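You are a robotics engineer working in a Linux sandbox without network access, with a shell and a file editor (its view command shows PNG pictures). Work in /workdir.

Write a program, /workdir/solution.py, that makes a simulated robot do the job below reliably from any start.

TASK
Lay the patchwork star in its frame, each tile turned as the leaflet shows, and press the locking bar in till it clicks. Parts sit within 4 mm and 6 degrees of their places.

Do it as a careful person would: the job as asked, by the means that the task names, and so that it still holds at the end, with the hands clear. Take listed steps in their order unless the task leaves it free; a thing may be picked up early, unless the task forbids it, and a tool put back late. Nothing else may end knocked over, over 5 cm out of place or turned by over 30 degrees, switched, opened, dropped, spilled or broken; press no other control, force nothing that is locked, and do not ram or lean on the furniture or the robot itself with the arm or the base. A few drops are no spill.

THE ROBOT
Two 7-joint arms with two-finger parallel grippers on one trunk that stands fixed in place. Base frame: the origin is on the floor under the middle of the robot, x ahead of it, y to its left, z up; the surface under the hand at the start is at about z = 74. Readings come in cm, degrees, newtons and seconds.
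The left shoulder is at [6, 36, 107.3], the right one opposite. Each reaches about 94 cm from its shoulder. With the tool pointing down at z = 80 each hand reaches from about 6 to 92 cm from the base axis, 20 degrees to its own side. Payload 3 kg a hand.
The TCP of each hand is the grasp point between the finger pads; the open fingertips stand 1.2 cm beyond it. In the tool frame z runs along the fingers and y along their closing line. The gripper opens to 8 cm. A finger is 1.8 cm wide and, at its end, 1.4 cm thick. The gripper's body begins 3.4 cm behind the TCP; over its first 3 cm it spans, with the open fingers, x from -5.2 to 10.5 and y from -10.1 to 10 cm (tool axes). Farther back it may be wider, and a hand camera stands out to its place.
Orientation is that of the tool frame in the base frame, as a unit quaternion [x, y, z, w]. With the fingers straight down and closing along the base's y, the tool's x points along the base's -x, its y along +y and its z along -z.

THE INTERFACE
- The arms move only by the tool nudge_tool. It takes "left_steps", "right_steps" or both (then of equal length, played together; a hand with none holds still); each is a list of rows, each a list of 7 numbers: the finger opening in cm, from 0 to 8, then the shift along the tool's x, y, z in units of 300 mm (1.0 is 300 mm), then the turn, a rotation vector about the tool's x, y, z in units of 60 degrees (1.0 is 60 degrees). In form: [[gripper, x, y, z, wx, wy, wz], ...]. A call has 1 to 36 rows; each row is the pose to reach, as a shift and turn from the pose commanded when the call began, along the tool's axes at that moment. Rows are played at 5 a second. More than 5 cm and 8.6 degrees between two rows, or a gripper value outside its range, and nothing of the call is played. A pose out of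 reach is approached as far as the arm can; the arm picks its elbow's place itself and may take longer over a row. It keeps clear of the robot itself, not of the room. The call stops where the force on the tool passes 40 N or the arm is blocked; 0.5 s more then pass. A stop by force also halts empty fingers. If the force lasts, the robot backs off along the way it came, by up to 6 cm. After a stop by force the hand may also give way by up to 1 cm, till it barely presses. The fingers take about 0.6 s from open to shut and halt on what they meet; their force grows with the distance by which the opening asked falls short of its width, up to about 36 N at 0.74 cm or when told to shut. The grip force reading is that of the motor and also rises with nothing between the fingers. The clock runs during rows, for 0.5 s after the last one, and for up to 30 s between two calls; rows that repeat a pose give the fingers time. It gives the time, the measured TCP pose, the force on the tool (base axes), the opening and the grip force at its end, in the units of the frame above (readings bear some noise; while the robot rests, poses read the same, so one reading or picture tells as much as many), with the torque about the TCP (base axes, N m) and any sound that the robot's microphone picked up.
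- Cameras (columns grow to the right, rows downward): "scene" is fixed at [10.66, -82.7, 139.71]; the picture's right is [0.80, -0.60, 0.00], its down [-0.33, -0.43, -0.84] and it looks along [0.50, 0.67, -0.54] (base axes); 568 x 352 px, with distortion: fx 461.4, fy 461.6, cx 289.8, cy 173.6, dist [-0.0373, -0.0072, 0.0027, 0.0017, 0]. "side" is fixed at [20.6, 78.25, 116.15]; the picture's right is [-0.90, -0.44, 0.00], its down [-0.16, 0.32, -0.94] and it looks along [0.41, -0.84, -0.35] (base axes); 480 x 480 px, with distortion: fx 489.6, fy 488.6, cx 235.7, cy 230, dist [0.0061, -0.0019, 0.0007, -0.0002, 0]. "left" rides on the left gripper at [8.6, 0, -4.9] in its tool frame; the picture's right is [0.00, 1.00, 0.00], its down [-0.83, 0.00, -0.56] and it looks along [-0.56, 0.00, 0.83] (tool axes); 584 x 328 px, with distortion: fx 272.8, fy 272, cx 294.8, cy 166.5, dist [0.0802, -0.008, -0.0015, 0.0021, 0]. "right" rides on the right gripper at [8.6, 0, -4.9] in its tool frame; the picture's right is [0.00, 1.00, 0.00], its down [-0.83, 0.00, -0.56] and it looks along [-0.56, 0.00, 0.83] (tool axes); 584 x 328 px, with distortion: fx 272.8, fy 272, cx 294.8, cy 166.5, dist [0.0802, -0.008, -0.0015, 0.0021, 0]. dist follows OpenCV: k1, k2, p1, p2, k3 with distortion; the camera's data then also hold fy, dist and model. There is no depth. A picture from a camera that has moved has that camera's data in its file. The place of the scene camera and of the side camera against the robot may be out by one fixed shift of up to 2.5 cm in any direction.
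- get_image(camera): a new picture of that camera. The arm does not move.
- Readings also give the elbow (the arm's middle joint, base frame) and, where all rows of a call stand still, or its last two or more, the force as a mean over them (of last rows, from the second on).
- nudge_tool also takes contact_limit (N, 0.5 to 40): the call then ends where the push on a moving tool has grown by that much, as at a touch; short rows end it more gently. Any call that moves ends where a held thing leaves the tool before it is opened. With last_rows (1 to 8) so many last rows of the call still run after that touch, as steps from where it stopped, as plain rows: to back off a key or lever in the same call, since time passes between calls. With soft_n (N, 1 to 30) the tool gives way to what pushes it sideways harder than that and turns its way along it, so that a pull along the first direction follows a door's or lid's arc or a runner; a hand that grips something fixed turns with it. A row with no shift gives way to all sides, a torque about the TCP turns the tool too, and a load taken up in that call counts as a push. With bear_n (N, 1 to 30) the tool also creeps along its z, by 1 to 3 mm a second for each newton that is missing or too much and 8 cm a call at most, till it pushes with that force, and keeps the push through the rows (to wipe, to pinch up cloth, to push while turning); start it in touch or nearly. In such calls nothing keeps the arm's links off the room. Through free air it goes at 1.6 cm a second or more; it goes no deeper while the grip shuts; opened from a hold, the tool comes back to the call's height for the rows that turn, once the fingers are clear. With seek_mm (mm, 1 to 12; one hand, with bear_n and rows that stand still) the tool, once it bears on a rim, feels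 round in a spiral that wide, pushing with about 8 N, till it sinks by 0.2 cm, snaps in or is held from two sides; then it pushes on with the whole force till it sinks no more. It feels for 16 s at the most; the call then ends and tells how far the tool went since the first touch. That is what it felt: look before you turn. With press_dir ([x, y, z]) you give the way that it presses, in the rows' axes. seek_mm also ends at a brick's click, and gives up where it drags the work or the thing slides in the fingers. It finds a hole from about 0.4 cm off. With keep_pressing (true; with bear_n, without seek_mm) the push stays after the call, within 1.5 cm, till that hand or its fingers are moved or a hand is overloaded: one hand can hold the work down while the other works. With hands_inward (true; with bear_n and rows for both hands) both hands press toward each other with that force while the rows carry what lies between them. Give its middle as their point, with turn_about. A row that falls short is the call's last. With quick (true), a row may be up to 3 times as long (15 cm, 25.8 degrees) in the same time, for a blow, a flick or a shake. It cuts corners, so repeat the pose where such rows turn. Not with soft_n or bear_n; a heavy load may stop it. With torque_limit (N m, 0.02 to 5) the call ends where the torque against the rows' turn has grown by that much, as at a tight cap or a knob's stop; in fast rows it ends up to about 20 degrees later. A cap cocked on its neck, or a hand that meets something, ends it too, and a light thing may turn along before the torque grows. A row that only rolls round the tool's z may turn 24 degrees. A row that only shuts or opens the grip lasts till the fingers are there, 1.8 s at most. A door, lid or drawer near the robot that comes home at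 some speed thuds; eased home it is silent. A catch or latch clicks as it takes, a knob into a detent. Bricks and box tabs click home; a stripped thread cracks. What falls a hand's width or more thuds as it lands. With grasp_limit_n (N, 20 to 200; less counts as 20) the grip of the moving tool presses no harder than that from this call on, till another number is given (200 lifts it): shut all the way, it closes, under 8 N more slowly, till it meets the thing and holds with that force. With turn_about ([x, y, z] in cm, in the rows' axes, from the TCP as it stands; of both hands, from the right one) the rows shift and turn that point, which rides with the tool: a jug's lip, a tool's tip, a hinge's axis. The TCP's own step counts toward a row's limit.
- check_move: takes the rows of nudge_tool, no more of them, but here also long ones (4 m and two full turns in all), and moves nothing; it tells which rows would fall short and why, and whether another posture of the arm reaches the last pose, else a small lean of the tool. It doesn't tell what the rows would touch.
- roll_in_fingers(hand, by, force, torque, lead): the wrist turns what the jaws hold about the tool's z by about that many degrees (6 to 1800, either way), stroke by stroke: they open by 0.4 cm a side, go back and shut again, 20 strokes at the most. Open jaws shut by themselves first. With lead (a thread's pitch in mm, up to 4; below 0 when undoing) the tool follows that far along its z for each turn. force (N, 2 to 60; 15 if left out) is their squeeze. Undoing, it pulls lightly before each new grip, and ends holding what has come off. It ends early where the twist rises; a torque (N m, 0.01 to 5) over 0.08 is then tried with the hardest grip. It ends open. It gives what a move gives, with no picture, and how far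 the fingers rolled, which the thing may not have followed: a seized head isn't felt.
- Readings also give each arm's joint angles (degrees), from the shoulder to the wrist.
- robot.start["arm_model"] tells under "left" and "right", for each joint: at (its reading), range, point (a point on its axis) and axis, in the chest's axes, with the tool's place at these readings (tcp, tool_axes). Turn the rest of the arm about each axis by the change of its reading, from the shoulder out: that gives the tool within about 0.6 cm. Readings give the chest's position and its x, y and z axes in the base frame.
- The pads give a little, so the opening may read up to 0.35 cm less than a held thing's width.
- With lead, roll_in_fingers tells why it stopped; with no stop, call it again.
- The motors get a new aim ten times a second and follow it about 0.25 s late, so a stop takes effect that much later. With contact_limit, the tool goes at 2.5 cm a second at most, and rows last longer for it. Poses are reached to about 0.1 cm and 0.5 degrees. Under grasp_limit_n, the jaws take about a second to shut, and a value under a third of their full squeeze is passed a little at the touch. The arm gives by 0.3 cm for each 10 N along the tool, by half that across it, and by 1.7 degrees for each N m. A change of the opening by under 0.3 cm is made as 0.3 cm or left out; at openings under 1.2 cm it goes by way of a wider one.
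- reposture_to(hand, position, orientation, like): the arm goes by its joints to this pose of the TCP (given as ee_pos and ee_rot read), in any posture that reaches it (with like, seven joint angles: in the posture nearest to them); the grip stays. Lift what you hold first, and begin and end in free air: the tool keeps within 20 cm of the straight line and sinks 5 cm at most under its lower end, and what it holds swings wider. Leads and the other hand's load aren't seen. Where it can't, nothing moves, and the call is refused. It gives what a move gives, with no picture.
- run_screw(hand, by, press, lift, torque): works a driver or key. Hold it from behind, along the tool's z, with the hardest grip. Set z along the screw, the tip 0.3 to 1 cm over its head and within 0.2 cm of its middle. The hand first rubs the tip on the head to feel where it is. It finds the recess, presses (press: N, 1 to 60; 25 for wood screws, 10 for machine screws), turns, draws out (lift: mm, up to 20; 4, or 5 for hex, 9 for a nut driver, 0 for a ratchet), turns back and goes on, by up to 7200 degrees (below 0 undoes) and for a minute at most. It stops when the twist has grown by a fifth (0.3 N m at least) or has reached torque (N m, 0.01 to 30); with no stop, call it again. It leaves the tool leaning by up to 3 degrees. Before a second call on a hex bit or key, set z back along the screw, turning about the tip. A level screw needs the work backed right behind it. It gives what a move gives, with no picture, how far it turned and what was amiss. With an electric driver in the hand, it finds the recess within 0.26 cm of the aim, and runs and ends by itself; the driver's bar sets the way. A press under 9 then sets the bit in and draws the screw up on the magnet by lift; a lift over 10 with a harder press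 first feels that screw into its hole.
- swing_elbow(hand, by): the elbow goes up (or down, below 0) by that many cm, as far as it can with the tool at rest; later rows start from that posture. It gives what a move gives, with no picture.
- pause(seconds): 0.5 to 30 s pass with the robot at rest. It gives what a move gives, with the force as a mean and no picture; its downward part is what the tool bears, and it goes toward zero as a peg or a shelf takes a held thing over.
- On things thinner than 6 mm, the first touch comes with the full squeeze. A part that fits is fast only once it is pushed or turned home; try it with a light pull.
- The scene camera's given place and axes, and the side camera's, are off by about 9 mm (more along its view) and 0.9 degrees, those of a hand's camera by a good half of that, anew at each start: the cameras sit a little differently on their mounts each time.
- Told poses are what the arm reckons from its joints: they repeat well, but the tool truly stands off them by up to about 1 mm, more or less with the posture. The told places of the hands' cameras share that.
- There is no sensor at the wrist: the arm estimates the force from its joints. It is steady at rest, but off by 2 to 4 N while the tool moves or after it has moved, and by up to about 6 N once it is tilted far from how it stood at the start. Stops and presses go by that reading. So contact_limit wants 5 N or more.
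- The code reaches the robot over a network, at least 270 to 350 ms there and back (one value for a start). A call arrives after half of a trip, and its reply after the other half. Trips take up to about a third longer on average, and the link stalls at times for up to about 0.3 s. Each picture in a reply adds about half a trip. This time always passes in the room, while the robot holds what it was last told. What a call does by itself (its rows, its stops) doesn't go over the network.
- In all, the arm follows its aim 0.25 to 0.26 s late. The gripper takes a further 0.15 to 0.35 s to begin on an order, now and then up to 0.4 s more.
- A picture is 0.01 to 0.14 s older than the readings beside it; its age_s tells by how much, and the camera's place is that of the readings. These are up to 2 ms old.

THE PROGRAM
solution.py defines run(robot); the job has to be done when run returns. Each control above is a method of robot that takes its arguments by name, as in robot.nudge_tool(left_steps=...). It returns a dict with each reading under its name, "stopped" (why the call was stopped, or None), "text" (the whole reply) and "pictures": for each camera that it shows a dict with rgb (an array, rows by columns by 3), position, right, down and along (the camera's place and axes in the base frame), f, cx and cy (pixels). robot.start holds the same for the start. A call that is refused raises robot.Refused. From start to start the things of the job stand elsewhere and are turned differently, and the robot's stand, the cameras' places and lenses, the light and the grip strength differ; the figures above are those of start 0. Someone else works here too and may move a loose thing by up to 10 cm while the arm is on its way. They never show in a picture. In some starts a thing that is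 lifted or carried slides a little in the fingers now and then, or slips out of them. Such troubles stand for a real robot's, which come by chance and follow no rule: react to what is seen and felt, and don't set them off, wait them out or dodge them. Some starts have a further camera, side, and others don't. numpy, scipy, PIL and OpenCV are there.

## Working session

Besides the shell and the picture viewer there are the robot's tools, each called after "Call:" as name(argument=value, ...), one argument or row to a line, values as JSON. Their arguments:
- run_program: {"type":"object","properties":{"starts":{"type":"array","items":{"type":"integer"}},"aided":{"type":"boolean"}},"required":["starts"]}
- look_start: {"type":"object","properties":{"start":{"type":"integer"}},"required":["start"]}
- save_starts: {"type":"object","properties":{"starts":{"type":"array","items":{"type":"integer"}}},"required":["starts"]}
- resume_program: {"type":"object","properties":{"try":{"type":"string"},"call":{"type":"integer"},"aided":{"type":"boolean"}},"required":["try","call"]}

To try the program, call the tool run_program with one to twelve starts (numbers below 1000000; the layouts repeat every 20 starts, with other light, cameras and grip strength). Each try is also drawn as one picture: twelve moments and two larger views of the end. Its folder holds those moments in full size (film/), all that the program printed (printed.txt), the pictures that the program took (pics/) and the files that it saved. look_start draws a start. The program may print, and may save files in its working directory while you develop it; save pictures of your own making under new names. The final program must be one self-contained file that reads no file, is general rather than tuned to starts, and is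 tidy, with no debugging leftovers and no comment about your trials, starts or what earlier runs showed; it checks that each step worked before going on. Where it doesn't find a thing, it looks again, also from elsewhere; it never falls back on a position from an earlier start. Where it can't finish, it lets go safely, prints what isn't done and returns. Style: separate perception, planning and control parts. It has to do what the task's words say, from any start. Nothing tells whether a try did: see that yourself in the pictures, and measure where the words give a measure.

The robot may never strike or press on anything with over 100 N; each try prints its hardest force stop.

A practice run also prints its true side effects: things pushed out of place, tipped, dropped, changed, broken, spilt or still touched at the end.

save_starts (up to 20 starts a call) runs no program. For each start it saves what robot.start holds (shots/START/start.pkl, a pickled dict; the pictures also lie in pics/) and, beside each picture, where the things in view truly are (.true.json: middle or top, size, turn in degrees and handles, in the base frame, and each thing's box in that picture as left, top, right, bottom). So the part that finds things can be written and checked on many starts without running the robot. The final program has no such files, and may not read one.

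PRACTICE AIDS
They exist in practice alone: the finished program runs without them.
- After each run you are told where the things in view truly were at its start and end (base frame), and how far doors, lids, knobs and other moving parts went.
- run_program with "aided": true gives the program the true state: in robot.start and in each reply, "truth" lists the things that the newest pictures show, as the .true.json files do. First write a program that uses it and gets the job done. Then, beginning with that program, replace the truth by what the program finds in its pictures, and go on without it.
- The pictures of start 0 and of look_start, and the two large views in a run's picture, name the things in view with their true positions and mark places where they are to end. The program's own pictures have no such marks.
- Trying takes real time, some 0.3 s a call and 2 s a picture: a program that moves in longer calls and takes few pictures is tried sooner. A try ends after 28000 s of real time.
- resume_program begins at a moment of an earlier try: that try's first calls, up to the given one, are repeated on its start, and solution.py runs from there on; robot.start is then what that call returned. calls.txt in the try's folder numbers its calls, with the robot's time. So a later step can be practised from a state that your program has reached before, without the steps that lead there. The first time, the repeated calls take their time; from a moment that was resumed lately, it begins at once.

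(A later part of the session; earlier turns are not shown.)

```bash
cd /workdir; cat dev/src/70_arm.py dev/src/72_workplace.py dev/src/90_run.py
```

```text
# =============================================================================
# Control: one arm
# =============================================================================
MAX_ROWS = 36


class Arm:
    """Moves one hand along poses in the base frame and reads its senses."""

    def __init__(self, robot, side):
        self.robot, self.side = robot, side
        self.reach = Reach(robot.start, side)
        self.camera = Camera()
        self.readings = robot.start
        self.aim = self.measured
        self.opening = WIDE_OPEN
        self.sounds = []

    @property
    def measured(self):
        axes = Rotation.from_quat(self.readings[f"{self.side}_ee_rot"]).as_matrix()
        return pose(self.readings[f"{self.side}_ee_pos"], axes)

    @property
    def gap(self):
        return self.readings[f"{self.side}_finger_gap"]

    @property
    def force(self):
        return np.array(self.readings[f"{self.side}_ft_force"])

    def look(self):
        picture = self.robot.get_image(camera=self.side)["pictures"][self.side]
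        return View(picture, self.camera, self.gap)

    def steps(self, poses):
        rows, last = [], np.zeros(3)
        for p in poses:
            turned = turn_between(self.aim, p)
            last = min((turned, turned - 360 * unit(turned)), key=lambda way: np.linalg.norm(way - last))
            rows.append([self.opening, *apply(inverse(self.aim), p[:3, 3]) / 30.0, *last / 60.0])
        return {f"{self.side}_steps": np.array(rows).tolist()}

    def can_follow(self, path):
        """Ask the robot whether the arm gets along a path."""
        picks = np.unique(np.linspace(0, len(path) - 1, MAX_ROWS).round().astype(int))
        try:
            reply = self.robot.check_move(**self.steps([path[i] for i in picks]))
        except self.robot.Refused:
            return False
        return not any("would fall short" in key for key in reply)

    def follow(self, waypoints, pace=ROW_LENGTH, opening=None, rest=1, **options):
        """Move through the waypoints, `pace` cm a row; tells whether the hand went all the way."""
        if opening is not None:
            self.opening = float(opening)
        poses, last = [], self.aim
        for waypoint in waypoints:
            distance, angle = separation(last, waypoint)
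            count = max(math.ceil(distance / pace), math.ceil(angle / ROW_TURN), 1)
            poses += [blend(last, waypoint, k / count) for k in range(1, count + 1)]
            last = waypoint
        poses += [last] * rest
        while poses:
            turned = np.cumsum([separation(a, b)[1] for a, b in zip([self.aim] + poses, poses)])
            count = min(int((turned < 170).sum()), MAX_ROWS)
            part, poses = poses[:count], poses[count:]
            self.readings = self.robot.nudge_tool(**self.steps(part), **options)
            self.sounds.append(str(self.readings.get("heard", "")))
            if self.readings["stopped"]:
                self.aim = pose(self.measured[:3, 3], min(part, key=self.remoteness)[:3, :3])
                return False
            self.aim = part[-1]
        return True

    def remoteness(self, p):
        distance, angle = separation(p, self.measured)
        return distance + angle / 2

    def fly(self, waypoints, pace=ROW_LENGTH, opening=None):
        """Move through free air; there the readings tell where the hand's aim has drifted to."""
        whole = self.follow(waypoints, pace, opening)
        distance, angle = separation(self.aim, self.measured)
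        self.aim = pose((self.measured if distance > 0.12 else self.aim)[:3, 3],
                        (self.measured if angle > 0.5 else self.aim)[:3, :3])
        return whole and distance < 1.0 and angle < 4.0

    def bear(self, force, way=np.zeros(3), **options):
        """Bear down with a force, standing still or moving along a way; tells why the call ended."""
        down = self.aim[:3, :3].T @ -Z
        self.follow([shift(*way) @ self.aim], pace=0.3, rest=3, bear_n=force, press_dir=down.tolist(), **options)
        self.aim = pose(self.measured[:3, 3], self.aim[:3, :3])
        return self.readings["stopped"] or ""

    def rise(self, by, pace=1.0):
        self.fly([shift(z=by) @ self.aim], pace)

    def set_jaws(self, opening):
        self.follow([self.aim], opening=opening, rest=0)

    def reposture(self, goal):
        """Go to a pose by the joints, where the arm's posture allows no straight way."""
        try:
            self.readings = self.robot.reposture_to(
                hand=self.side, position=goal[:3, 3].tolist(),
                orientation=Rotation.from_matrix(goal[:3, :3]).as_quat().tolist(),
                like=list(self.robot.start[f"{self.side}_joint angles"]))
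        except self.robot.Refused:
            return
        self.aim = self.measured


# =============================================================================
# Control: moving about and looking round
# =============================================================================
SURVEY_HEIGHT = 30.0   # over the table; the fingers then pass above everything on it
SURVEY_STOPS = ((46, 12), (70, 16), (70, 42), (52, 40))
SEARCH_SHIFTS = ((0, 0), (-6, 7), (5, -7))
PARKING = (45, 45)
TOUCH = 10.0           # N; a move that isn't meant to meet anything ends at this push
DRAG_FORCE = 5.0
CARRYING_PACE = 2.5
ATTEMPTS = 12
CALIBRATION_VIEWS = ((0, -20, 22), (90, 12, 19), (0, 12, 19), (-90, 15, 19), (-170, 20, 21))


class Setback(Exception):
    """A step didn't work; the hand is empty and the step can be planned anew."""


class Lost(Setback):
    """A thing is not at hand, and the whole table has to be searched."""


class Failures:
    """The grips that didn't work, so that others are tried first."""

    def __init__(self):
        self.tools = []

    def add(self, pick):
        self.tools.append((pick.side, pick.tool))

    def count(self, pick):
        return sum(side == pick.side and np.linalg.norm(tool - pick.tool) < 0.6 for side, tool in self.tools)


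class Workplace:
    """Both arms and what they know of the scene."""

    def __init__(self, robot):
        self.arms = {side: Arm(robot, side) for side in OUTWARD}
        self.reaches = {side: arm.reach for side, arm in self.arms.items()}
        self.scene = Scene()
        self.drags = 0

    def overhead(self, side, place, lean=0.0):
        return tool_down((place[0], OUTWARD[side] * place[1], self.scene.table_z + SURVEY_HEIGHT), 0, lean)

    def is_parked(self, side):
        return separation(self.arms[side].aim, self.overhead(side, PARKING))[0] < 2.0

    def travel(self, arm, goal, opening=None, load=(), room=None, pace=ROW_LENGTH):
        """Take the hand, and the boxes that it carries, through free air; tells whether it got there."""
        hand = Solids(hand_boxes(max(arm.opening, opening or 0.0)) + list(load))
        path = find_route(arm.reach, hand, room or self.scene.room(), arm.aim, goal)
        return path is not None and arm.can_follow(path) and arm.fly(path, pace, opening)

    def park(self, side, room=None):
        arm, goal = self.arms[side], self.overhead(side, PARKING)
        if self.is_parked(side) or self.travel(arm, goal, WIDE_OPEN, room=room):
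            return
        arm.fly([shift(x=-3.0, y=3.0 * OUTWARD[side], z=8.0) @ arm.aim], pace=2.0)
        if not self.travel(arm, goal, WIDE_OPEN, room=room):
            arm.reposture(goal)

    @staticmethod
    def other(side):
        return "right" if side == "left" else "left"

    def use(self, side):
        """The arm of one side, with the other one out of its way."""
        self.park(self.other(side))
        return self.arms[side]

    def use_nearer(self, point):
        return self.use(min(self.arms, key=lambda side: np.linalg.norm(point - self.reaches[side].shoulder)))

    def withdraw(self):
        """Set down whatever a hand still holds, and take both hands away."""
        for side, arm in self.arms.items():
            if arm.gap > arm.opening + 0.3:
                arm.follow([shift(z=self.scene.table_z - arm.aim[2, 3]) @ arm.aim], pace=0.5, contact_limit=TOUCH)
                arm.set_jaws(min(arm.gap + 1.0, WIDE_OPEN))
                arm.rise(4.0)
            self.park(side)

    def approach(self, picks, failed):
        """Bring a hand to hover over the first of the picks that it gets to."""
        for pick in picks[:8]:
            if self.travel(self.use(pick.side), pick.hover, pick.opening):
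                return pick
            failed.add(pick)
        raise Setback("the hand didn't get there")

    def look_at(self, arm, target, distance, leans=(12, 0, -12, -25), yaws=None):
        """A view of a point, turning the hand as little as it can; None if there is no way to get one."""
        if yaws is None:
            now = yaw_of(arm.aim @ turn(Y, 180))
            yaws = [now + turned for turned in (0, 30, -30, 60, -60, 90, -90, 135, -135)]
        poses = viewing_poses(arm.reach, self.scene.room(), target, distance, yaws, leans)
        for goal in itertools.islice(poses, 3):
            if self.travel(arm, goal, WIDE_OPEN):
                return arm.look()
        return None

    def overview(self, aside=(0, 0)):
        """Pictures of the whole table from both hands."""
        views = []
        for side in sorted(self.arms, key=self.is_parked):
            arm = self.use(side)
            for stop in SURVEY_STOPS:
                if self.travel(arm, self.overhead(side, np.add(stop, aside), 15), WIDE_OPEN):
                    views.append(arm.look())
        return views

    def calibration_views(self, side):
        """Close views, from all round, of the thickest group of tiles on this arm's side."""
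        arm = self.use(side)
        places = np.array([tile.pose[:3, 3] for tile in self.scene.loose])
        if not len(places):
            return []
        comfortable = np.array([58.0, 22.0 * OUTWARD[side], 0.0])
        grid = [comfortable + (x, y, self.scene.tile_top_z) for x in range(-6, 13, 3) for y in range(-12, 13, 3)]
        target = max(grid, key=lambda spot: ramp(np.linalg.norm(places - spot, axis=1), 14, 8).sum()
                     - 0.08 * np.linalg.norm((spot - comfortable)[:2]))
        views = [self.look_at(arm, target, distance, (lean, lean - 15, lean - 30),
                              [arm.reach.heading(target) + OUTWARD[side] * roll])
                 for roll, lean, distance in CALIBRATION_VIEWS]
        return [view for view in views if view is not None]

    def survey(self):
        """Find everything, and calibrate the hands' cameras on the tiles."""
        scene, views = self.scene, []
        for aside in SEARCH_SHIFTS:
            views += self.overview(aside)
            if scene.find_fixtures(views) and scene.leaflet is not None:
                break
        if scene.frame is None or scene.mat is None:
            raise Setback("the frame was not found")
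        scene.find_tiles(views, [])
        close = [view for side in sorted(self.arms, key=self.is_parked) for view in self.calibration_views(side)]
        scene.find_tiles(views + close, [arm.camera for arm in self.arms.values()])
        scene.find_fixtures(views)
        scene.track_frame(views + close)
        scene.find_bar(views)
        scene.find_rests(views)

    def search(self, attempt):
        """Look over the whole table again, each time from other places."""
        scene, views = self.scene, self.overview(SEARCH_SHIFTS[attempt % len(SEARCH_SHIFTS)])
        if not scene.track_frame(views):
            scene.find_frame(views)
        scene.find_tiles(views, [])
        scene.find_bar(views)

    def find_frame(self, arm, load):
        """Look for the frame from high up, while the hand keeps what it carries."""
        middle, views = self.scene.frame[:3, 3], []
        for aside in (8.0, -8.0):
            goal = viewing_pose(middle + aside * Y, 38.0, 0, 5)
            if self.travel(arm, goal, load=load, pace=CARRYING_PACE):
                views.append(arm.look())
                for box in load:
                    views[-1].hide(box.moved(views[-1].tool), 0.5)
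        self.scene.find_frame(views)

    def drag(self, things):
        """Draw one of some things that can't be gripped into the open, with shut fingers on its top."""
        self.drags += 1
        for drag in itertools.islice(plan_drags(self.scene, self.reaches, things, self.drags), 6):
            arm = self.use(drag.side)
            if self.travel(arm, shift(z=2.5) @ drag.tool, 0.0):
                arm.follow([drag.tool], pace=0.4, contact_limit=TOUCH)
                arm.bear(DRAG_FORCE)
                arm.bear(DRAG_FORCE, drag.way)
                arm.rise(3.0)
                drag.thing.pose = shift(*drag.way) @ drag.thing.pose
                return drag.thing
        raise Lost("no way was found to get hold of it")


# =============================================================================
# The job
# =============================================================================
def run(robot):
    place, locked = Workplace(robot), False
    try:
        place.survey()
        layer = TileLayer(place)
        if layer.lay_all():
            locked = BarFitter(place).lock()
            layer.review()
    except Exception as trouble:
        print(f"The work was broken off: {trouble!r}")
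    place.withdraw()
    undone = [f"{cell} is not in its place" for cell in CELLS if cell not in place.scene.laid]
    undone += [] if locked else ["the locking bar has not clicked home"]
    print("Not done: " + "; ".join(undone) + "." if undone else "The star is laid and the bar has clicked home.")
```

```bash
cd /workdir; cat dev/src/74_tile_layer.py dev/src/76_bar_fitter.py
```

```text
# =============================================================================
# Control: laying the tiles
# =============================================================================
TILE_SQUEEZE = 3.5     # the opening asked for when a tile is gripped


class TileLayer:
    def __init__(self, workplace):
        self.place, self.scene = workplace, workplace.scene
        self.failed = Failures()

    def lay_all(self):
        """Lay the whole pattern, row by row; tells whether it is seen to be complete."""
        for _ in range(3):
            if not all(self.fill(cell) for cell in CELLS):
                return False
            flawed = self.review()
            if not flawed:
                return True
            self.scene.take_back(flawed[0])
        return False

    def review(self):
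        """Look over the laid tiles; gives the cells whose tile is no longer as the leaflet shows it."""
        scene, middle = self.scene, self.scene.frame[:3, 3]
        arm = self.place.use_nearer(middle)
        view = self.place.look_at(arm, middle, 27.0, (20, 10, 0))
        if view is not None and not scene.track_frame([view]):
            self.place.find_frame(arm, [])
        for cell, p in list(scene.laid.items()):
            if view is None or (print_match(view, cell.kind, scene.frame @ p) or 0) < 0.65:
                del scene.laid[cell]
                self.check_cell(cell, arm)
        return [cell for cell in CELLS if cell not in scene.laid]

    def fill(self, cell):
        """Lay the right tile in a cell; tells whether it lies there."""
        for attempt in range(ATTEMPTS):
            if cell in self.scene.laid:
                break
            try:
                self.bring_tile(cell)
            except Setback as setback:
                print(f"{cell}: {setback}")
                if isinstance(setback, Lost):
                    self.take_stock(cell, attempt)
        return cell in self.scene.laid

    def take_stock(self, cell, attempt):
        """Look for a missing tile: in its cell, all over the table, and closely at the frame."""
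        self.check_cell(cell)
        if cell not in self.scene.laid:
            self.place.search(attempt)
            self.look_round(self.scene.frame[:3, 3])

    def check_cell(self, cell, arm=None):
        """Look into a cell; gives the pose in the frame of the tile that belongs there, if it is about there."""
        scene, seat = self.scene, cell.pose(LAY_PITCH)
        middle = apply(scene.frame, seat[:3, 3])
        view = self.place.look_at(arm or self.place.use_nearer(middle), middle, 17.0)
        if view is None or not scene.track_frame([view]):
            return None
        found = scene.measure_laid(view, cell, seat)
        if found is not None and is_home(cell, found):
            scene.add_laid(cell, found)
        return found

    def choose(self, cell, tiles):
        """Ways to take one of the tiles, the best first."""
        scene, reaches = self.scene, self.place.reaches

        def cost(pick):
            return (pick.cost + 20 * self.failed.count(pick) + 0.5 * self.place.is_parked(pick.side)
                    - 3 * is_near_frame(scene, pick.thing) + np.linalg.norm((pick.tool - scene.frame)[:2, 3]) / 100)

        picks = direct_picks(scene, reaches, cell, [tile for tile in tiles if tile.kind == cell.kind])
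        if min(map(cost, picks), default=99) > 8:
            picks += makeshift_picks(scene, reaches, tiles)
        if not picks:
            picks = makeshift_picks(scene, reaches, neighbours_of(scene, tiles))
        return sorted(picks, key=cost)

    def bring_tile(self, cell):
        """Take a tile, and lay it in the cell or else put it where it is easier to take."""
        scene = self.scene
        tiles = tiles_in_the_way(scene, cell) or [tile for tile in scene.loose if tile.kind == cell.kind]
        picks = self.choose(cell, tiles)
        if not picks:
            self.look_round(self.place.drag(tiles).pose[:3, 3])
            return
        pick = self.place.approach(picks, self.failed)
        arm, kind = self.place.arms[pick.side], pick.thing.kind
        held = self.take(arm, pick)
        if kind != cell.kind or not self.lay(arm, cell, held):
            self.set_aside(arm, kind, self.inspect(arm, kind, held)[0], cell)

    def take(self, arm, pick):
        """Look, grip and lift; gives the tile's pose in the tool."""
        scene, tile = self.scene, pick.thing
        place = tile.pose[:3, 3]
        try:
            self.grip(arm, pick)
        except Setback:
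            self.failed.add(pick)
            self.look_round(place, arm)
            raise
        held = inverse(arm.aim) @ tile.pose
        scene.loose.remove(tile)
        lift = max(scene.floor_z + TILE_HEIGHT + CARRY_CLEARANCE - tile.box().corners()[:, 2].min(), 1.5)
        arm.rise(lift)
        return self.inspect(arm, tile.kind, held)[0]

    def grip(self, arm, pick):
        scene, tile = self.scene, pick.thing
        view = arm.look()
        scene.update_tiles(view, tile.pose[:3, 3], 9.0)
        if tile not in scene.loose:
            raise Setback("the tile was not where it had been seen")
        if not pick.assess(scene.room(without=tile), arm.reach) or not arm.fly([pick.hover], opening=pick.opening):
            raise Setback("seen from near, the grip had no room")
        arm.follow([pick.tool], pace=0.5, contact_limit=TOUCH)
        if separation(arm.aim, pick.tool)[0] < 0.55:
            arm.set_jaws(TILE_SQUEEZE)
            if self.is_holding(arm):
                return
        arm.set_jaws(pick.opening)
        arm.fly([pick.hover], pace=1.0)
        raise Setback("the fingers didn't get hold of the tile")

    @staticmethod
    def is_holding(arm):
        return arm.opening == TILE_SQUEEZE and TILE_SQUEEZE + 0.35 < arm.gap < 6.6

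    def check_hold(self, arm):
        if not self.is_holding(arm):
            below = arm.aim[:3, 3] * (1, 1, 0) + self.scene.tile_top_z * Z
            arm.rise(3.0)
            self.look_round(below, arm)
            raise Setback("the tile slipped out of the fingers")

    def inspect(self, arm, kind, held):
        """The held tile's pose in the tool as the camera sees it now, and that view without the tile."""
        self.check_hold(arm)
        view = arm.look()
        seen = measure_held(view, kind, held)
        held = held if seen is None else seen
        view.hide(Box(view.tool @ held, TILE_HALF), 0.2)
        return held, view

    def look_round(self, point, arm=None):
        view = self.place.look_at(arm or self.place.use_nearer(point), point, 26.0)
        if view is not None:
            self.scene.update_tiles(view, point, 15.0)

    def lay(self, arm, cell, held):
        """Put the held tile in its cell; False, with the tile still held, if that can't be done."""
        scene = self.scene
        for attempt in range(4):
            laying = plan_laying(scene, scene.room(), arm.reach, cell, held)
            if laying is None or not self.place.travel(arm, laying.above, load=[Box(held, TILE_HALF)]):
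                self.check_hold(arm)
                return False
            held, view = self.inspect(arm, cell.kind, held)
            if not scene.track_frame([view]):
                self.place.find_frame(arm, [Box(held, TILE_HALF)])
                continue
            laying = plan_laying(scene, scene.room(), arm.reach, cell, held, 0.12 * attempt)
            if laying is not None and self.lower(arm, laying):
                self.release(arm)
                self.push_home(arm, cell, laying.pusher)
                return True
        return False

    def lower(self, arm, laying):
        """Bring the tile down beside its neighbour and slide it up to that; False if it met something."""
        low, beside, down = laying.lowering
        arm.fly([laying.above], pace=1.0)
        reached = arm.follow([low], pace=0.5, contact_limit=TOUCH)
        if reached or separation(arm.aim, low)[0] < 0.15:
            arm.follow([beside], pace=0.3, contact_limit=TOUCH)
            arm.follow([shift(z=down[2, 3] - arm.aim[2, 3]) @ arm.aim], pace=0.3, contact_limit=TOUCH)
        self.check_hold(arm)
        if arm.measured[2, 3] - down[2, 3] < 0.3 and separation(arm.aim, down)[0] < 0.5:
            return True
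        arm.rise(laying.above[2, 3] - arm.aim[2, 3], pace=0.7)
        return False

    @staticmethod
    def release(arm, rise=2.2):
        arm.set_jaws(max(arm.gap + 0.7, RELEASE_OPENING))
        arm.rise(rise, pace=0.8)

    def push(self, arm, pusher, run_up):
        """Come down before a tile with shut fingers, push it to the pusher's pose and draw off."""
        frame = self.scene.frame
        before = along_frame(frame, x=-run_up) @ pusher
        arm.fly([shift(z=2.0) @ before], pace=2.0, opening=0.0)
        if arm.follow([before], pace=0.5, rest=0, contact_limit=TOUCH):
            arm.follow([pusher], pace=0.4, rest=2, contact_limit=TOUCH)
        drawn = along_frame(frame, x=-0.4) @ arm.aim
        arm.fly([drawn, shift(z=3.0) @ drawn], pace=1.0)

    def push_home(self, arm, cell, pusher):
        """Push the tile into its cell, and look whether it lies there."""
        scene = self.scene
        in_frame, run_up = inverse(scene.frame) @ pusher, LAY_SHORT + 0.6
        for further in (0.0, 0.1, 0.25):
            if further and not self.place.travel(arm, scene.frame @ shift(x=-run_up, z=3.0) @ in_frame, 0.0):
                break
            self.push(arm, scene.frame @ shift(x=further) @ in_frame, run_up)
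            if self.check_cell(cell, arm) is None or cell in scene.laid:
                break
        if cell not in scene.laid:
            raise Lost("the tile was not seen in its cell")

    def set_aside(self, arm, kind, held, cell):
        scene = self.scene
        plans = plan_setting_aside(scene, self.place.reaches, arm.side, arm.aim, held, kind, cell)
        for down in itertools.islice(plans, 6):
            above = shift(z=max(arm.aim[2, 3] - down[2, 3], 3.0)) @ down
            if self.place.travel(arm, above, load=[Box(held, TILE_HALF)]):
                arm.follow([down], pace=0.5, contact_limit=TOUCH)
                self.check_hold(arm)
                if arm.aim[2, 3] - down[2, 3] < 0.6:
                    break
                arm.fly([above], pace=1.0)
            self.check_hold(arm)
        else:
            arm.follow([shift(z=-6.0) @ arm.aim], pace=0.5, contact_limit=TOUCH)
        rest = arm.aim @ held
        self.release(arm, rise=4.0)
        middle = rest[:3, 3] * (1, 1, 0) + (scene.ground(rest[:3, 3]) or scene.frame[2, 3]) * Z + TILE_HALF[2] * Z
        scene.loose.append(Tile(kind, level_pose(middle, yaw_of(rest))))


# =============================================================================
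# Control: fitting the locking bar
# =============================================================================
BAR_SQUEEZE = 0.6
BAR_TRACKING = np.array([0.2, 0.2, 0.005, 0.02, 0.02, 0.5])
FRAME_AT_HOLE = np.array([0.3, 0.3, 0.02, 0.05, 0.05, 0.08])
FEELING_FORCE, FEELING_WIDTH_MM = 5.0, 7
PRESSES = ((0.0, 25.0), (0.0, 38.0), (PEG_X, 38.0), (-PEG_X, 38.0), (0.0, 55.0))   # where on the bar, how hard
ARM_GIVE = 0.03        # cm for each newton


class BarFitter:
    def __init__(self, workplace):
        self.place, self.scene = workplace, workplace.scene
        self.failed = Failures()
        self.clicked = False
        self.rubs = self.presses = 0

    def lock(self):
        """Fit the bar and press it home; tells whether it clicked and sits in its place."""
        for attempt in range(2 * ATTEMPTS):
            try:
                self.find()
                seated = is_in_slot(self.scene) and not high_pegs(self.scene)
                if seated and (self.clicked or self.presses >= 2):
                    return self.clicked
                if seated:
                    self.press()
                elif is_in_slot(self.scene) and self.rubs < 2:
                    self.rub(high_pegs(self.scene)[0])
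                else:
                    self.clicked, self.rubs, self.presses = False, 0, 0
                    self.fit(*self.take())
            except Setback as setback:
                print(f"the locking bar: {setback}")
                if isinstance(setback, Lost):
                    self.place.search(attempt)
        return False

    def find(self):
        """Look at the bar from near, from both sides and from above."""
        scene, place = self.scene, self.place
        if scene.bar is None:
            raise Lost("it was not in sight")
        middle, axis = scene.bar.pose[:3, 3], scene.bar.pose[:3, 0]
        arm = place.use_nearer(middle)
        heading = arm.reach.heading(middle)
        along = heading + wrap(bearing(axis) - heading, 180)
        views = [place.look_at(arm, middle, distance, leans, along + across + np.array([0, 25, -25, 45, -45]))
                 for across, distance, leans in ((-90, 17, (-8, 5)), (0, 21, (25, 10, -10)), (90, 17, (-8, 5)))]
        views = [view for view in views if view is not None]
        if len(views) < 2 or not scene.find_bar(views, *window(middle, 24.0)):
            raise Lost("it was not where it had been seen")
        scene.track_frame(views)

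    def take(self):
        """Get the bar into a hand by its top; gives that arm and the bar's pose in its tool."""
        scene, reaches = self.scene, self.place.reaches
        picks = upright_picks(scene, reaches) + passing_picks(scene, reaches)
        if not picks and is_in_slot(scene):
            raise Setback("it stands too low in its slot to be gripped")
        if not picks:
            self.place.drag([scene.bar])
            raise Setback("it had to be drawn into the open first")
        pick = self.place.approach(sorted(picks, key=lambda p: p.cost + 20 * self.failed.count(p)), self.failed)
        arm = self.place.arms[pick.side]
        try:
            held = self.grip(arm, pick)
        except Setback:
            self.failed.add(pick)
            raise
        lift = max(scene.floor_z + 4.0 - scene.bar.pose[2, 3], 2.0)
        scene.bar = None
        arm.rise(lift)
        self.check_hold(arm, held)
        return (arm, held) if holds_by_top(held) else self.hand_over(arm, held)

    def grip(self, arm, pick):
        scene, view = self.scene, arm.look()
        fit = fit_bar([view], scene.bar.pose, BAR_TRACKING, (0.3, 0.12), scene.bar_screens())
        if not confirms_bar(view, fit):
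            raise Setback("it was not under the hand")
        scene.bar.pose = fit.pose
        arm.fly([pick.hover], opening=pick.opening)
        arm.follow([pick.tool], pace=0.4, contact_limit=TOUCH)
        if separation(arm.aim, pick.tool)[0] < 0.3:
            arm.set_jaws(BAR_SQUEEZE)
            if self.is_holding(arm):
                return between_fingers(inverse(arm.aim) @ fit.pose)
        arm.set_jaws(pick.opening)
        arm.fly([pick.hover], pace=1.0)
        raise Setback("the fingers didn't get hold of it")

    @staticmethod
    def is_holding(arm):
        return arm.opening == BAR_SQUEEZE and BAR_SQUEEZE + 0.5 < arm.gap < 2.1

    def check_hold(self, arm, held):
        if not self.is_holding(arm):
            self.let_go(arm, held)
            raise Setback("it slipped out of the fingers")

    def let_go(self, arm, held):
        bar = arm.aim @ held
        place = (*bar[:2, 3], min(bar[2, 3], self.scene.tile_top_z))
        self.scene.bar = Bar(level_pose(place, bearing(bar[:3, 0])))
        arm.set_jaws(BAR_OPENING)
        arm.rise(3.5)

    def carry(self, arm, held, goal):
        arrived = self.place.travel(arm, goal, load=Bar(held).boxes(), pace=CARRYING_PACE)
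        self.check_hold(arm, held)
        return arrived

    def put_down(self, arm, held):
        """Lay the bar on a free spot, to take it anew from there."""
        for down in itertools.islice(plan_bar_rests(self.scene, arm.reach, arm.aim, held), 6):
            if self.carry(arm, held, shift(z=3.0) @ down):
                break
        arm.follow([shift(z=self.scene.table_z - arm.aim[2, 3]) @ arm.aim], pace=0.5, contact_limit=TOUCH)
        self.let_go(arm, held)

    def hand_over(self, giver, held):
        """Present the bar to the other hand, which takes it by its top."""
        scene, place = self.scene, self.place
        taker = place.arms[place.other(giver.side)]
        grip = grip_beside(inverse(held))[0]
        for p in plan_handovers(scene, place.reaches, giver.side, taker.side, held, grip)[:8]:
            if not (taker.can_follow(taker.reach.line(taker.aim, p @ grip))
                    and self.carry(giver, held, p @ inverse(held))):
                continue
            if self.take_over(taker, giver, held, grip):
                giver.set_jaws(BAR_OPENING)
                giver.fly([giver.aim @ shift(z=-5)], pace=1.0)
                place.park(giver.side, scene.room(more=self.boxes(taker, inverse(grip))))
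                self.check_hold(taker, inverse(grip))
                return taker, inverse(grip)
            place.park(taker.side, scene.room(more=self.boxes(giver, held)))
            self.check_hold(giver, held)
        self.put_down(giver, held)
        raise Setback("the hands didn't meet")

    @staticmethod
    def boxes(arm, held):
        """A hand and the bar in it, where they are now."""
        return [box.moved(arm.aim) for box in hand_boxes(arm.gap) + Bar(held).boxes()]

    def take_over(self, taker, giver, held, grip):
        """Grip the bar that the other hand presents; tells whether that worked."""
        p, room = giver.measured @ held, self.scene.room(more=self.boxes(giver, held))
        hover = p @ grip @ shift(z=-HOVER)
        if not (self.place.travel(taker, hover @ shift(z=-4), BAR_OPENING, room=room)
                and taker.can_follow([hover, p @ grip]) and taker.fly([hover])):
            return False
        view = taker.look()
        fit = fit_presented_bar(view, p, [box.moved(giver.aim) for box in hand_boxes(giver.gap)])
        if not confirms_bar(view, fit):
            return False
        tool = fit.pose @ grip
        taker.fly([tool @ shift(z=-2)])
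        if taker.follow([tool], pace=0.4, contact_limit=TOUCH):
            taker.set_jaws(BAR_SQUEEZE)
        if not self.is_holding(taker):
            taker.set_jaws(BAR_OPENING)
            taker.fly([hover], pace=1.0)
        return self.is_holding(taker)

    def fit(self, arm, held):
        """Stand the held bar in the frame with its pegs in their holes."""
        scene = self.scene
        for attempt in range(4):
            down = plan_fitting(scene.frame, arm.reach, held)
            if down is None or not self.carry(arm, held, along_frame(scene.frame, x=-2.3, z=2.0) @ down):
                break
            view = arm.look()
            held = measure_held_bar(view, held)
            view.hide(Box(view.tool @ held, BAR_HALF), 0.1)
            if not scene.track_frame([view], FRAME_AT_HOLE):
                self.place.find_frame(arm, Bar(held).boxes())
                continue
            down = plan_fitting(scene.frame, arm.reach, held)
            if down is not None and self.insert(arm, held, down, attempt > 0):
                self.let_go(arm, held)
                return
        self.put_down(arm, held)
        raise Setback("the pegs didn't find their holes")

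    def insert(self, arm, held, down, depth_will_do):
        """Feel for the holes with the pegs; False, with the bar raised again, if they didn't sink in."""
        arm.fly([shift(z=2.0) @ down, shift(z=PEG_LENGTH + 0.5) @ down], pace=1.0)
        self.check_hold(arm, held)
        sank = "sank" in arm.bear(FEELING_FORCE, seek_mm=FEELING_WIDTH_MM)
        self.check_hold(arm, held)
        height = arm.measured[2, 3] - down[2, 3]
        if (sank and height < PEG_LENGTH) or (depth_will_do and height < BAR_GRIP_DEPTH + 0.12):
            return True
        arm.rise(2.0)
        return False

    @contextlib.contextmanager
    def fingers_over(self, along):
        """Bring shut fingers over a place of the bar in its slot; then raise them, and note a click."""
        arm = self.place.use_nearer(self.scene.bar.pose[:3, 3])
        tool = plan_press(self.scene.frame, arm.reach, along)
        if not self.place.travel(arm, shift(z=2.5) @ tool, 0.0):
            raise Setback("the hand didn't get over it")
        arm.sounds.clear()
        yield arm, tool
        arm.rise(tool[2, 3] + 3.0 - arm.aim[2, 3])
        self.clicked |= any(word in sound for sound in arm.sounds for word in ("snap", "click"))

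    def rub(self, along):
        """Work a peg that stands on the rim of its hole into it."""
        self.rubs += 1
        with self.fingers_over(along) as (arm, tool):
            arm.follow([shift(z=PEG_LENGTH + 0.6) @ tool], pace=0.5)
            arm.bear(FEELING_FORCE, seek_mm=FEELING_WIDTH_MM)

    def press(self):
        """Press on the bar, harder each time, till it clicks."""
        self.presses += 1
        for along, force in PRESSES:
            with self.fingers_over(along) as (arm, tool):
                arm.follow([shift(z=0.6) @ tool], pace=0.5, rest=0)
                arm.follow([shift(z=-ARM_GIVE * force) @ tool], pace=0.15, rest=3)
            if self.clicked:
                return
```

```bash
cd /workdir; cat dev/src/50_reach.py dev/src/52_tiles_plan.py dev/src/54_bar_plan.py
```

```text
# =============================================================================
# Planning: reach, routes and views
# =============================================================================
OUTWARD = {"left": 1, "right": -1}
ROW_LENGTH, ROW_TURN = 4.0, 8.0


class Reach:
    """A plain model of one arm: how far it stretches and how far its wrist rolls."""

    def __init__(self, start, side):
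        model = start["arm_model"][side]
        chest = pose(start["chest position"], np.array(start["chest axes"]).T)
        joints = apply(chest, model["point"])
        tool = chest @ pose(model["tcp"], np.array(model["tool_axes"]).T)
        wrist = apply(inverse(tool), joints[5])
        self.shoulder = joints[0]
        self.length = np.linalg.norm(joints[3] - joints[0]) + np.linalg.norm(joints[5] - joints[3])
        self.wrist_back, self.wrist_offset = -wrist[2], np.linalg.norm(wrist[:2])
        sense = -np.sign(chest[:3, :3] @ model["axis"][6] @ tool[:3, 2])
        self.rolls = np.sort(sense * np.array(model["range"][6]))

    def posture(self, p):
        """The stretch from shoulder to wrist, and the wrist's roll, for a tool pose."""
        way = apply(p, -self.wrist_back * Z) - self.shoulder
        outward = unit(way - (way @ p[:3, 2]) * p[:3, 2])
        roll = math.degrees(math.atan2(-outward @ p[:3, 1], -outward @ p[:3, 0]))
        middle = self.rolls.mean()
        return np.linalg.norm(way - self.wrist_offset * outward), middle + wrap(roll - middle)

    def allows(self, p, slack=1.0):
        stretch, roll = self.posture(p)
        return (stretch < self.length - 0.8 * slack
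                and self.rolls[0] + 4 * slack < roll < self.rolls[1] - 4 * slack)

    def heading(self, point):
        return bearing(point - self.shoulder)

    def coordinates(self, p):
        """Position, tilt and yaw of a tool pose, with the yaw counted the way the wrist turns."""
        swing = np.cross(-Z, p[:3, 2])
        tilt = unit(swing) * math.degrees(math.atan2(np.linalg.norm(swing), -p[2, 2]))
        yaw = yaw_of(rotation(tilt, -1.0) @ p[:3, :3] @ rotation(Y, 180))
        guess = self.heading(p[:3, 3]) + self.posture(p)[1]
        return np.concatenate([p[:3, 3], tilt, [guess + wrap(yaw - guess)]])

    def line(self, start, goal):
        """Poses from start to goal that keep the wrist within its range."""
        a, b = self.coordinates(start), self.coordinates(goal)
        count = max(np.linalg.norm((b - a)[:3]) / ROW_LENGTH, np.linalg.norm((b - a)[3:]) / ROW_TURN)
        return [pose(c[:3], rotation(c[3:6], 1.0) @ tool_down(c[:3], c[6])[:3, :3])
                for c in np.linspace(a, b, int(1.05 * count) + 2)[1:]]


def find_route(reach, hand, room, start, goal):
    """A clear way for the hand between two poses: direct, or raised and drawn back."""
    margin = min(0.7, hand.gap(room, start), hand.gap(room, goal)) - 0.1
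    for up, back in ((0, 0), (1.5, 0), (4, 0), (1.5, 6), (4, 12), (10, 6), (10, 20)):
        aside = shift(x=-back, z=up)
        stops = [start, aside @ start, aside @ goal, goal] if up else [start, goal]
        path = [p for a, b in zip(stops, stops[1:]) for p in reach.line(a, b)]
        halfway = [blend(a, b, 0.5) for a, b in zip([start] + path, path)]
        if (all(reach.allows(p, 0.0) for p in path)
                and all(hand.gap(room, p) >= margin for p in path + halfway)):
            return path
    return None


def viewing_pose(target, distance, yaw, lean):
    """The tool pose whose camera has the target in the part of its picture free of fingers."""
    tool = tool_down((0, 0, 0), yaw, lean)
    spot = apply(tool @ CAMERA_MOUNT, distance * unit(Z - 0.08 * Y))
    return shift(*(np.asarray(target) - spot)) @ tool


def viewing_poses(reach, room, target, distance, yaws, leans):
    """Those of the views of a target that are within reach and clear of the room."""
    hand = Solids(hand_boxes(WIDE_OPEN))
    poses = (viewing_pose(target, distance, yaw, lean) for yaw in yaws for lean in leans)
    return (p for p in poses if reach.allows(p) and hand.gap(room, p) > 1.5)


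# =============================================================================
# Planning: taking, laying and setting aside tiles
# =============================================================================
HOVER = 4.5            # the hand looks from this far before it grips
TILE_GRIP_DEPTH = 1.35
RELEASE_OPENING = TILE_SIZE + 0.6
LAY_PITCH = 4.43       # a little closer than the cells, which leaves room for the last tile and the bar
LAY_SHORT = 2.1        # a tile is set down this far before its cell, so the far finger has room
LAY_ASIDE = 0.6        # it comes down this far from its left neighbour, then slides up to it
CARRY_CLEARANCE = 0.9
LEAST_GAP = 0.15
DRAG_LENGTH = 5.0
LEANS = (0, 8, -8, 16, -16, 25, -25, 34)


def fingertip_drop(tool):
    """How far the lowest corner of the fingertips lies under the TCP."""
    return -FINGERTIP * tool[2, 2] + FINGER_WIDTH / 2 * abs(tool[2, 0])


def top_grip(top_z, depth, yaw, lean):
    """The tool's pose, in a thing's axes, with the fingertips `depth` under its top."""
    tool = tool_down((0, 0, 0), yaw, lean)
    return shift(z=top_z - depth + fingertip_drop(tool)) @ tool


@dataclass
class Laying:
    """The tool's poses for putting a held tile down before its cell and pushing it home."""
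    above: np.ndarray
    lowering: list
    pusher: np.ndarray


def pusher_pose(frame, tool, tile_place, direction):
    """Shut fingers, turned about like the tool, that touch a tile in the frame to push it along a direction."""
    local = squared(inverse(frame) @ tool, 1, direction)
    local[:3, 3] = tile_place - (TILE_HALF[0] + FINGER_THICKNESS) * direction
    local[2, 3] = TILE_HEIGHT - 1.1 + fingertip_drop(local)
    return frame @ local


def along_frame(frame, x=0.0, y=0.0, z=0.0):
    return shift(*(frame[:3, :3] @ (x, y, z)))


def plan_laying(scene, room, reach, cell, held, tighter=0.0):
    """How a tile that sits at `held` in the tool goes into its cell; None if it can't as it is held.

    The last tile of a row shoves the others together, so as to clear the wall, the more the tighter.
    """
    frame, seat = scene.frame, cell.pose(LAY_PITCH)
    slide_height, shove = (FRAME_WALL + 0.25, 0.08 + tighter) if cell.column == 3 else (0.35, 0.0)
    for quarter in (0, 90, 180, 270) if cell.kind == "plain" else (0,):
        down = frame @ shift(-LAY_SHORT, shove, 0.03) @ seat @ turn(Z, quarter) @ inverse(held)
        if abs(down[:3, 1] @ frame[:3, 0]) < math.cos(math.radians(5)):
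            continue
        above = along_frame(frame, y=-LAY_ASIDE, z=TILE_HEIGHT + CARRY_CLEARANCE) @ down
        pusher = pusher_pose(frame, down, seat[:3, 3], X)
        behind = along_frame(frame, x=-LAY_SHORT - 0.6) @ pusher
        if (all(reach.allows(p) for p in (above, down, pusher))
                and Solids(hand_boxes(RELEASE_OPENING)).gap(room, down) > 0.1
                and Solids(hand_boxes(0)).gap(room, behind) > LEAST_GAP):
            beside = shift(z=slide_height) @ down
            return Laying(above, [along_frame(frame, y=-LAY_ASIDE) @ beside, beside, down], pusher)
    return None


@dataclass
class Pick:
    """One way for one arm to grip a tile or the bar."""
    side: str
    thing: object
    grip: np.ndarray       # the tool's pose in the thing's axes
    opening: float = WIDE_OPEN
    cost: float = 0.0

    @property
    def tool(self):
        return self.thing.pose @ self.grip

    @property
    def hover(self):
        return self.tool @ shift(z=-HOVER)

    def assess(self, room, reach):
        """Choose the opening and rate the grip; False if the hand doesn't get there."""
        if not (reach.allows(self.tool) and reach.allows(self.hover)):
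            return False
        width = 2 * abs(self.grip[:3, 1]) @ self.thing.half
        for play in (1.3, 0.7):
            self.opening = min(width + play, WIDE_OPEN)
            hand = Solids(hand_boxes(self.opening))
            gap = hand.gap(room, self.tool)
            if gap > LEAST_GAP and all(hand.gap(room, self.tool @ shift(z=-k)) > LEAST_GAP for k in (1.5, HOVER)):
                lean = math.degrees(math.acos(min(abs(self.grip[:3, 2]).max(), 1.0)))
                self.cost = 3 * max(0.4 - gap, 0) + (1.3 - play) + lean / 25 + (180 - tilt_of(self.tool)) / 50
                return True
        return False


def flush_grips(depth=TILE_GRIP_DEPTH):
    return [top_grip(TILE_HALF[2], depth, yaw, lean) for lean in LEANS for yaw in (0, 90, 180, 270)]


def makeshift_grips(tile):
    """Shallow, upright or askew grips, good enough to move a tile to a better place."""
    levelled = inverse(tile.pose) @ level_pose(tile.pose[:3, 3], yaw_of(tile.pose))
    yield from ((grip, 0.0) for grip in flush_grips())
    yield from ((grip, 1.0) for grip in flush_grips(0.7))
    for twist in (0, 12, -12, 24, -24):
        for depth in (TILE_GRIP_DEPTH, 0.8):
            yield from ((levelled @ turn(Z, twist) @ grip, 2.0 + abs(twist) / 8 + TILE_GRIP_DEPTH - depth)
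                        for grip in flush_grips(depth))


def laying_grips(scene, reaches, cell, tile):
    """The arms and grips with which a tile can be laid straight into a cell."""
    room = scene.room(without=tile)
    return [(side, grip) for side, reach in reaches.items() for grip in flush_grips()
            if plan_laying(scene, room, reach, cell, inverse(grip))]


def direct_picks(scene, reaches, cell, tiles):
    picks = []
    usual = laying_grips(scene, reaches, cell, None)
    for tile in tiles:
        room = scene.room(without=tile)
        options = laying_grips(scene, reaches, cell, tile) if is_near_frame(scene, tile) else usual
        picks += [pick for pick in (Pick(side, tile, grip) for side, grip in options)
                  if pick.assess(room, reaches[pick.side])]
    return picks


def makeshift_picks(scene, reaches, tiles):
    picks = []
    for tile, (side, reach) in itertools.product(tiles, reaches.items()):
        room, found = scene.room(without=tile), []
        for grip, drawback in makeshift_grips(tile):
            if len(found) >= 6:
                break
            pick = Pick(side, tile, grip)
            if pick.assess(room, reach):
                pick.cost += 10.0 + drawback
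                found.append(pick)
        picks += found
    return picks


def is_near_frame(scene, tile):
    x, y, _ = apply(inverse(scene.frame), tile.pose[:3, 3])
    return FRAME_NEAR - 8.0 < x < FRAME_OUTER and abs(y) < FRAME_OUTER + 1.0


def tiles_in_the_way(scene, cell):
    """Loose tiles in the frame, on it, or where the fingers work at a cell."""
    x, y, _ = cell.pose()[:3, 3]
    zones = Solids([Box.spanning((FRAME_NEAR, FRAME_INNER), (-FRAME_INNER, FRAME_INNER), (0, 6)),
                    Box.spanning((x - 8.2, x), (y - 2.5, y + 2.5), (0.2, 6))])
    return [tile for tile in scene.loose if zones.gap(Solids([tile.box()]), scene.frame) < 0.1]


def neighbours_of(scene, tiles):
    """The loose tiles that may keep the hand from the given ones."""
    return [other for other in scene.loose if other not in tiles
            and any(np.linalg.norm((other.pose - tile.pose)[:3, 3]) < 8.0 for tile in tiles)]


def resting_places(scene, room, near, use_frame):
    """Free level spots round the frame, the nearest first."""
    disc = Solids([Box(np.eye(4), np.array([3.2, 3.2, 0.5]))])
    spots = []
    for x, y in itertools.product(np.arange(-22.0, 10.0, 1.5), np.arange(-33.0, 33.5, 1.5)):
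        point = apply(scene.frame, (x, y, 0))
        ground = scene.ground(point, 3.3)
        in_front = x < 0 and abs(y) < FRAME_OUTER + 4 and x > FRAME_NEAR - 9
        if ground is not None and (use_frame or not (in_front or ground > scene.frame[2, 3] - 0.1)):
            spots.append(np.array([*point[:2], ground + TILE_HALF[2]]))
    spots.sort(key=lambda spot: np.linalg.norm(spot - near))
    return (spot for spot in spots if disc.gap(room, shift(*spot) @ shift(z=0.6)) > 0.9)


def plan_setting_aside(scene, reaches, side, tool, held, kind, cell):
    """Tool poses that put a held tile on a free spot, from where it can go into a cell of its kind."""
    room, reach = scene.room(), reaches[side]
    hand = Solids(hand_boxes(2 * abs(held[1, :3]) @ TILE_HALF + 1.0))
    needed = cell.kind == kind
    now = tool @ held
    level = level_pose(now[:3, 3], yaw_of(now))
    attitudes = [blend(level, now, share)[:3, :3] for share in (0.0, 0.5, 1.0)]
    for onward in (laying_grips(scene, reaches, cell, None) if needed else [], []):
        for spot in resting_places(scene, room, now[:3, 3], use_frame=bool(onward)):
            for axes, turned in itertools.product(attitudes, sorted(range(-150, 181, 30), key=abs)):
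                height = abs(axes[2]) @ TILE_HALF - TILE_HALF[2] + 0.05
                down = pose(spot + height * Z, rotation(Z, turned) @ axes) @ inverse(held)
                if not (reach.allows(down, 2.0) and hand.gap(room, down) > LEAST_GAP):
                    continue
                tile = Tile(kind, level_pose(spot, yaw_of(now) + turned))
                if not onward or any(is_easy(Pick(other, tile, grip), room, reaches[other])
                                     for other, grip in onward):
                    yield down
                    break


def is_easy(pick, room, reach):
    return reach.allows(pick.tool, 3.0) and pick.assess(room, reach) and pick.cost < 1.5


@dataclass
class Drag:
    """Shut fingers on a thing's top, and the way along which they draw it."""
    side: str
    thing: object
    tool: np.ndarray
    way: np.ndarray


def open_ways(room, thing, preferred):
    """Level ways along which a thing can slide, those that end in the open first."""
    lifted = shift(z=0.3) @ thing.pose
    body = Solids([Box(lifted, thing.half - 0.15)])
    level = abs(thing.pose[2, :3]) < 0.7
    elbow_room = Solids([Box(lifted, thing.half - 0.15 + 2.2 * level)])
    ways = [DRAG_LENGTH * rotation(Z, preferred + turned) @ X for turned in (0, 45, -45, 90, -90, 135, -135, 180)]
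    free = [way for way in ways if all(body.gap(room, shift(*(k * way))) > 0 for k in (0.3, 0.6, 1.0))]
    return sorted(free, key=lambda way: elbow_room.gap(room, shift(*way)) < 0) or ways[:1]


def plan_drags(scene, reaches, things, attempt):
    """Ways to draw one of the things towards the robot, or wherever there is room."""
    hand = Solids(hand_boxes(0.0))
    for thing in sorted(things, key=lambda thing: thing.pose[0, 3]):
        room = scene.room(without=thing)
        top = thing.pose[:3, 3] + Z * (thing.half / np.maximum(abs(thing.pose[2, :3]), 1e-6)).min()
        away = 0 if top[0] < 42 else 180
        ways = open_ways(room, thing, away + yaw_of(scene.frame))
        way = ways[attempt // 3 % len(ways)]
        sides = sorted(reaches, key=lambda side: np.linalg.norm(top - reaches[side].shoulder))
        for lean, side, yaw in itertools.product((0, -15, -30, -45), sides, (90, -90, 0)):
            outward = rotation(Z, reaches[side].heading(top))
            tool = pose(top, rotation(outward @ Y, lean) @ tool_down(top, yaw_of(thing.pose) % 90 + yaw)[:3, :3])
            tips = np.concatenate([box.moved(tool).corners() for box in finger_boxes(0.0)])
            lowest = tips[tips[:, 2] < tips[:, 2].min() + 0.1].mean(0)
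            tool = shift(*(top - lowest)) @ tool
            stops = (tool, shift(*way) @ tool)
            if all(reaches[side].allows(p) and hand.gap(room, shift(z=0.5) @ p) > 0 for p in stops):
                yield Drag(side, thing, tool, way)


def is_home(cell, p):
    """Whether a tile, at this pose in the frame, is far enough into its cell."""
    x, y, _ = (p - cell.pose())[:3, 3]
    return -0.25 < x < 0.5 and abs(y) < 0.6 and abs(wrap(yaw_of(p) - cell.yaw, 90)) < 4.0


# =============================================================================
# Planning: taking the bar, passing it from hand to hand, and fitting it
# =============================================================================
BAR_GRIP_DEPTH = 0.4   # the bar ends level with the tiles, so the fingers can hold it by its top alone
END_GRIP = 7.75        # between a peg and the bar's end
BAR_OPENING = 3.4


def bar_grip(along, depth, roll=0, lean=0, camera_outward=True):
    """The tool's pose in the bar's axes, coming at the face that is rolled so far from the top."""
    height = BAR_HALF[2] if roll % 180 == 0 else BAR_HALF[1]
    yaw = 180 if (along > 0) == camera_outward else 0
    return turn(X, roll) @ shift(x=along) @ top_grip(height, depth, yaw, lean)


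def peg_offsets(scene):
    """How far the right and the left peg are from being home, in the frame's axes."""
    pegs = apply(inverse(scene.frame) @ scene.bar.pose, [(x, 0, -BAR_HALF[2]) for x in (-PEG_X, PEG_X)])
    return pegs[np.argsort(pegs[:, 1])] - [(HOLE_X, y, 0) for y in (-PEG_X, PEG_X)]


def is_in_slot(scene):
    """Whether the bar stands with both pegs in or at their holes."""
    return (abs(peg_offsets(scene)) < (0.55, 0.55, PEG_LENGTH + 0.45)).all()


def high_pegs(scene):
    """The places along the frame's edge of the pegs that have not sunk into their holes."""
    return [y for y, offset in zip((-PEG_X, PEG_X), peg_offsets(scene)) if offset[2] > 0.4]


def holds_by_top(held):
    return held[2, 2] < -0.99 and held[2, 3] > FINGERTIP + BAR_HALF[2] - BAR_GRIP_DEPTH - 0.25


def plan_fitting(frame, reach, held):
    """The tool's pose that seats a bar held at `held`; None if the arm doesn't get there."""
    tools = [seat @ inverse(held) for seat in bar_seats(frame)]
    return min((tool for tool in tools if reach.allows(tool, 3.0)),
               key=lambda tool: abs(reach.posture(tool)[1]), default=None)


def fitting_grips(offsets):
    """Grips by the top, from which the camera has the nearer end in sight."""
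    return [bar_grip(along, BAR_GRIP_DEPTH) for along in offsets]


def upright_picks(scene, reaches):
    """Ways to take the bar by its top as it stands."""
    if tilt_of(scene.bar.pose) > 12:
        return []
    room = scene.room(without=scene.bar)
    for along in (1.5, 4.5, 7.0):
        picks = [Pick(side, scene.bar, grip) for side, reach in reaches.items()
                 for grip in fitting_grips((along, -along))
                 if plan_fitting(scene.frame, reach, inverse(grip)) is not None]
        picks = [pick for pick in picks if pick.assess(room, reaches[pick.side])]
        if picks:
            break
    return picks


def passing_picks(scene, reaches):
    """Ways to take the bar towards one end, so that the other hand can then take it by its top."""
    bar, room, picks = scene.bar, scene.room(without=scene.bar), []
    roll = max((0, 90, 180, 270), key=lambda angle: (bar.pose @ turn(X, angle))[2, 2])
    face = bar.pose @ turn(X, roll)
    askew = math.degrees(math.atan2(face[2, 1], face[2, 2]))
    options = itertools.product(reaches.items(), (END_GRIP, -END_GRIP, 4.2, -4.2), (1.2, 0.8, 0.55), (0.0, 0.6, 1.0),
                                ((-14, True), (0, True), (30, False), (15, True)))
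    for (side, reach), along, depth, righted, (lean, camera_outward) in options:
        pick = Pick(side, bar, turn(X, -righted * askew) @ bar_grip(along, depth, roll, lean, camera_outward))
        if pick.assess(room, reach):
            flush = bar_grip(along, depth, roll, lean, camera_outward)
            pick.cost += (10.0 + 3 * (1.2 - depth) + righted * abs(askew) / 20 + (END_GRIP - abs(along)) / 2
                          - min(grip_beside(flush)[1], 2.5))
            picks.append(pick)
    return picks


def grip_beside(first):
    """The fitting grip for a second hand while a first one has its grip, and the room between the hands."""
    hand = Solids(hand_boxes(BAR_OPENING))
    holder = Solids([box.moved(first) for box in hand_boxes(BAR_OPENING)])
    for grip in fitting_grips(-np.sign(first[0, 3]) * np.array([1.5, 3.0, 4.5, 6.0, 7.5])):
        gap = min(hand.gap(holder, grip @ shift(z=-back)) for back in (0, HOVER))
        if gap > 1.0:
            break
    return grip, gap - (abs(grip[0, 3]) - 1.5) / 2


def strain(reach, tool, outward):
    """How awkward a tool pose is: the fingers had best point down, ahead or to the other side."""
    pointing, roll = tool[:3, 2], reach.posture(tool)[1]
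    return (max(pointing[2] + 0.7, 0) + 3 * max(pointing[2], 0) + 2 * max(-pointing[0], 0)
            + 3 * max(outward * pointing[1], 0) + max(abs(roll) - 100, 0) / 60)


def plan_handovers(scene, reaches, giver, taker, held, grip):
    """Poses of the bar at which both hands have it, the easiest first."""
    room, hand, options = scene.room(), Solids(hand_boxes(BAR_OPENING)), []
    for yaw, roll in itertools.product(range(0, 360, 30), range(0, 360, 15)):
        for aside, height in itertools.product((20, 8), (8, 12, 17)):
            place = apply(scene.frame, (-6, aside * OUTWARD[giver], height))
            p = pose(place, rotation(Z, yaw) @ rotation(X, roll))
            tools = {giver: p @ inverse(held), taker: p @ grip}
            cost = sum(strain(reaches[side], tool, OUTWARD[side]) for side, tool in tools.items())
            if cost < 3.5 and all(reaches[side].allows(tool, 3.0) and hand.gap(room, tool) > 1.5
                                  for side, tool in tools.items()):
                options.append((cost + height / 10 - aside / 40, p))
                break
    return [p for _, p in sorted(options, key=lambda option: option[0])]


def plan_press(frame, reach, along):
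    """Shut fingers on the bar when it is home, one of them standing on it and neither over the tiles."""
    place = apply(frame, (HOLE_X + 0.5 - FINGER_THICKNESS, along, 2 * BAR_HALF[2] + FINGERTIP))
    tools = [tool_down(place, yaw_of(frame) + yaw) for yaw in (90, -90)]
    return min(tools, key=lambda tool: abs(reach.posture(tool)[1]))


def plan_bar_rests(scene, reach, tool, held):
    """Tool poses that lay a held bar on a free level spot, the nearest first."""
    room, hand = scene.room(), Solids(hand_boxes(BAR_OPENING))
    now = tool @ held
    level = squared(now, 1 + int(abs(now[2, 2]) > abs(now[2, 1])), Z)
    height = (level[:3, 3] - Bar(level).box().corners())[:, 2].max()
    surround = Solids([Box(np.eye(4), BAR_HALF + 3.0 * (abs(level[2, :3]) < 0.5))])
    for spot in resting_places(scene, room, now[:3, 3], use_frame=False):
        p = pose(spot + (height - TILE_HALF[2]) * Z, level[:3, :3])
        down = p @ inverse(held)
        if surround.gap(room, shift(z=0.3) @ p) > 0 and reach.allows(down, 2.0) and hand.gap(room, down) > 0:
            yield down
```

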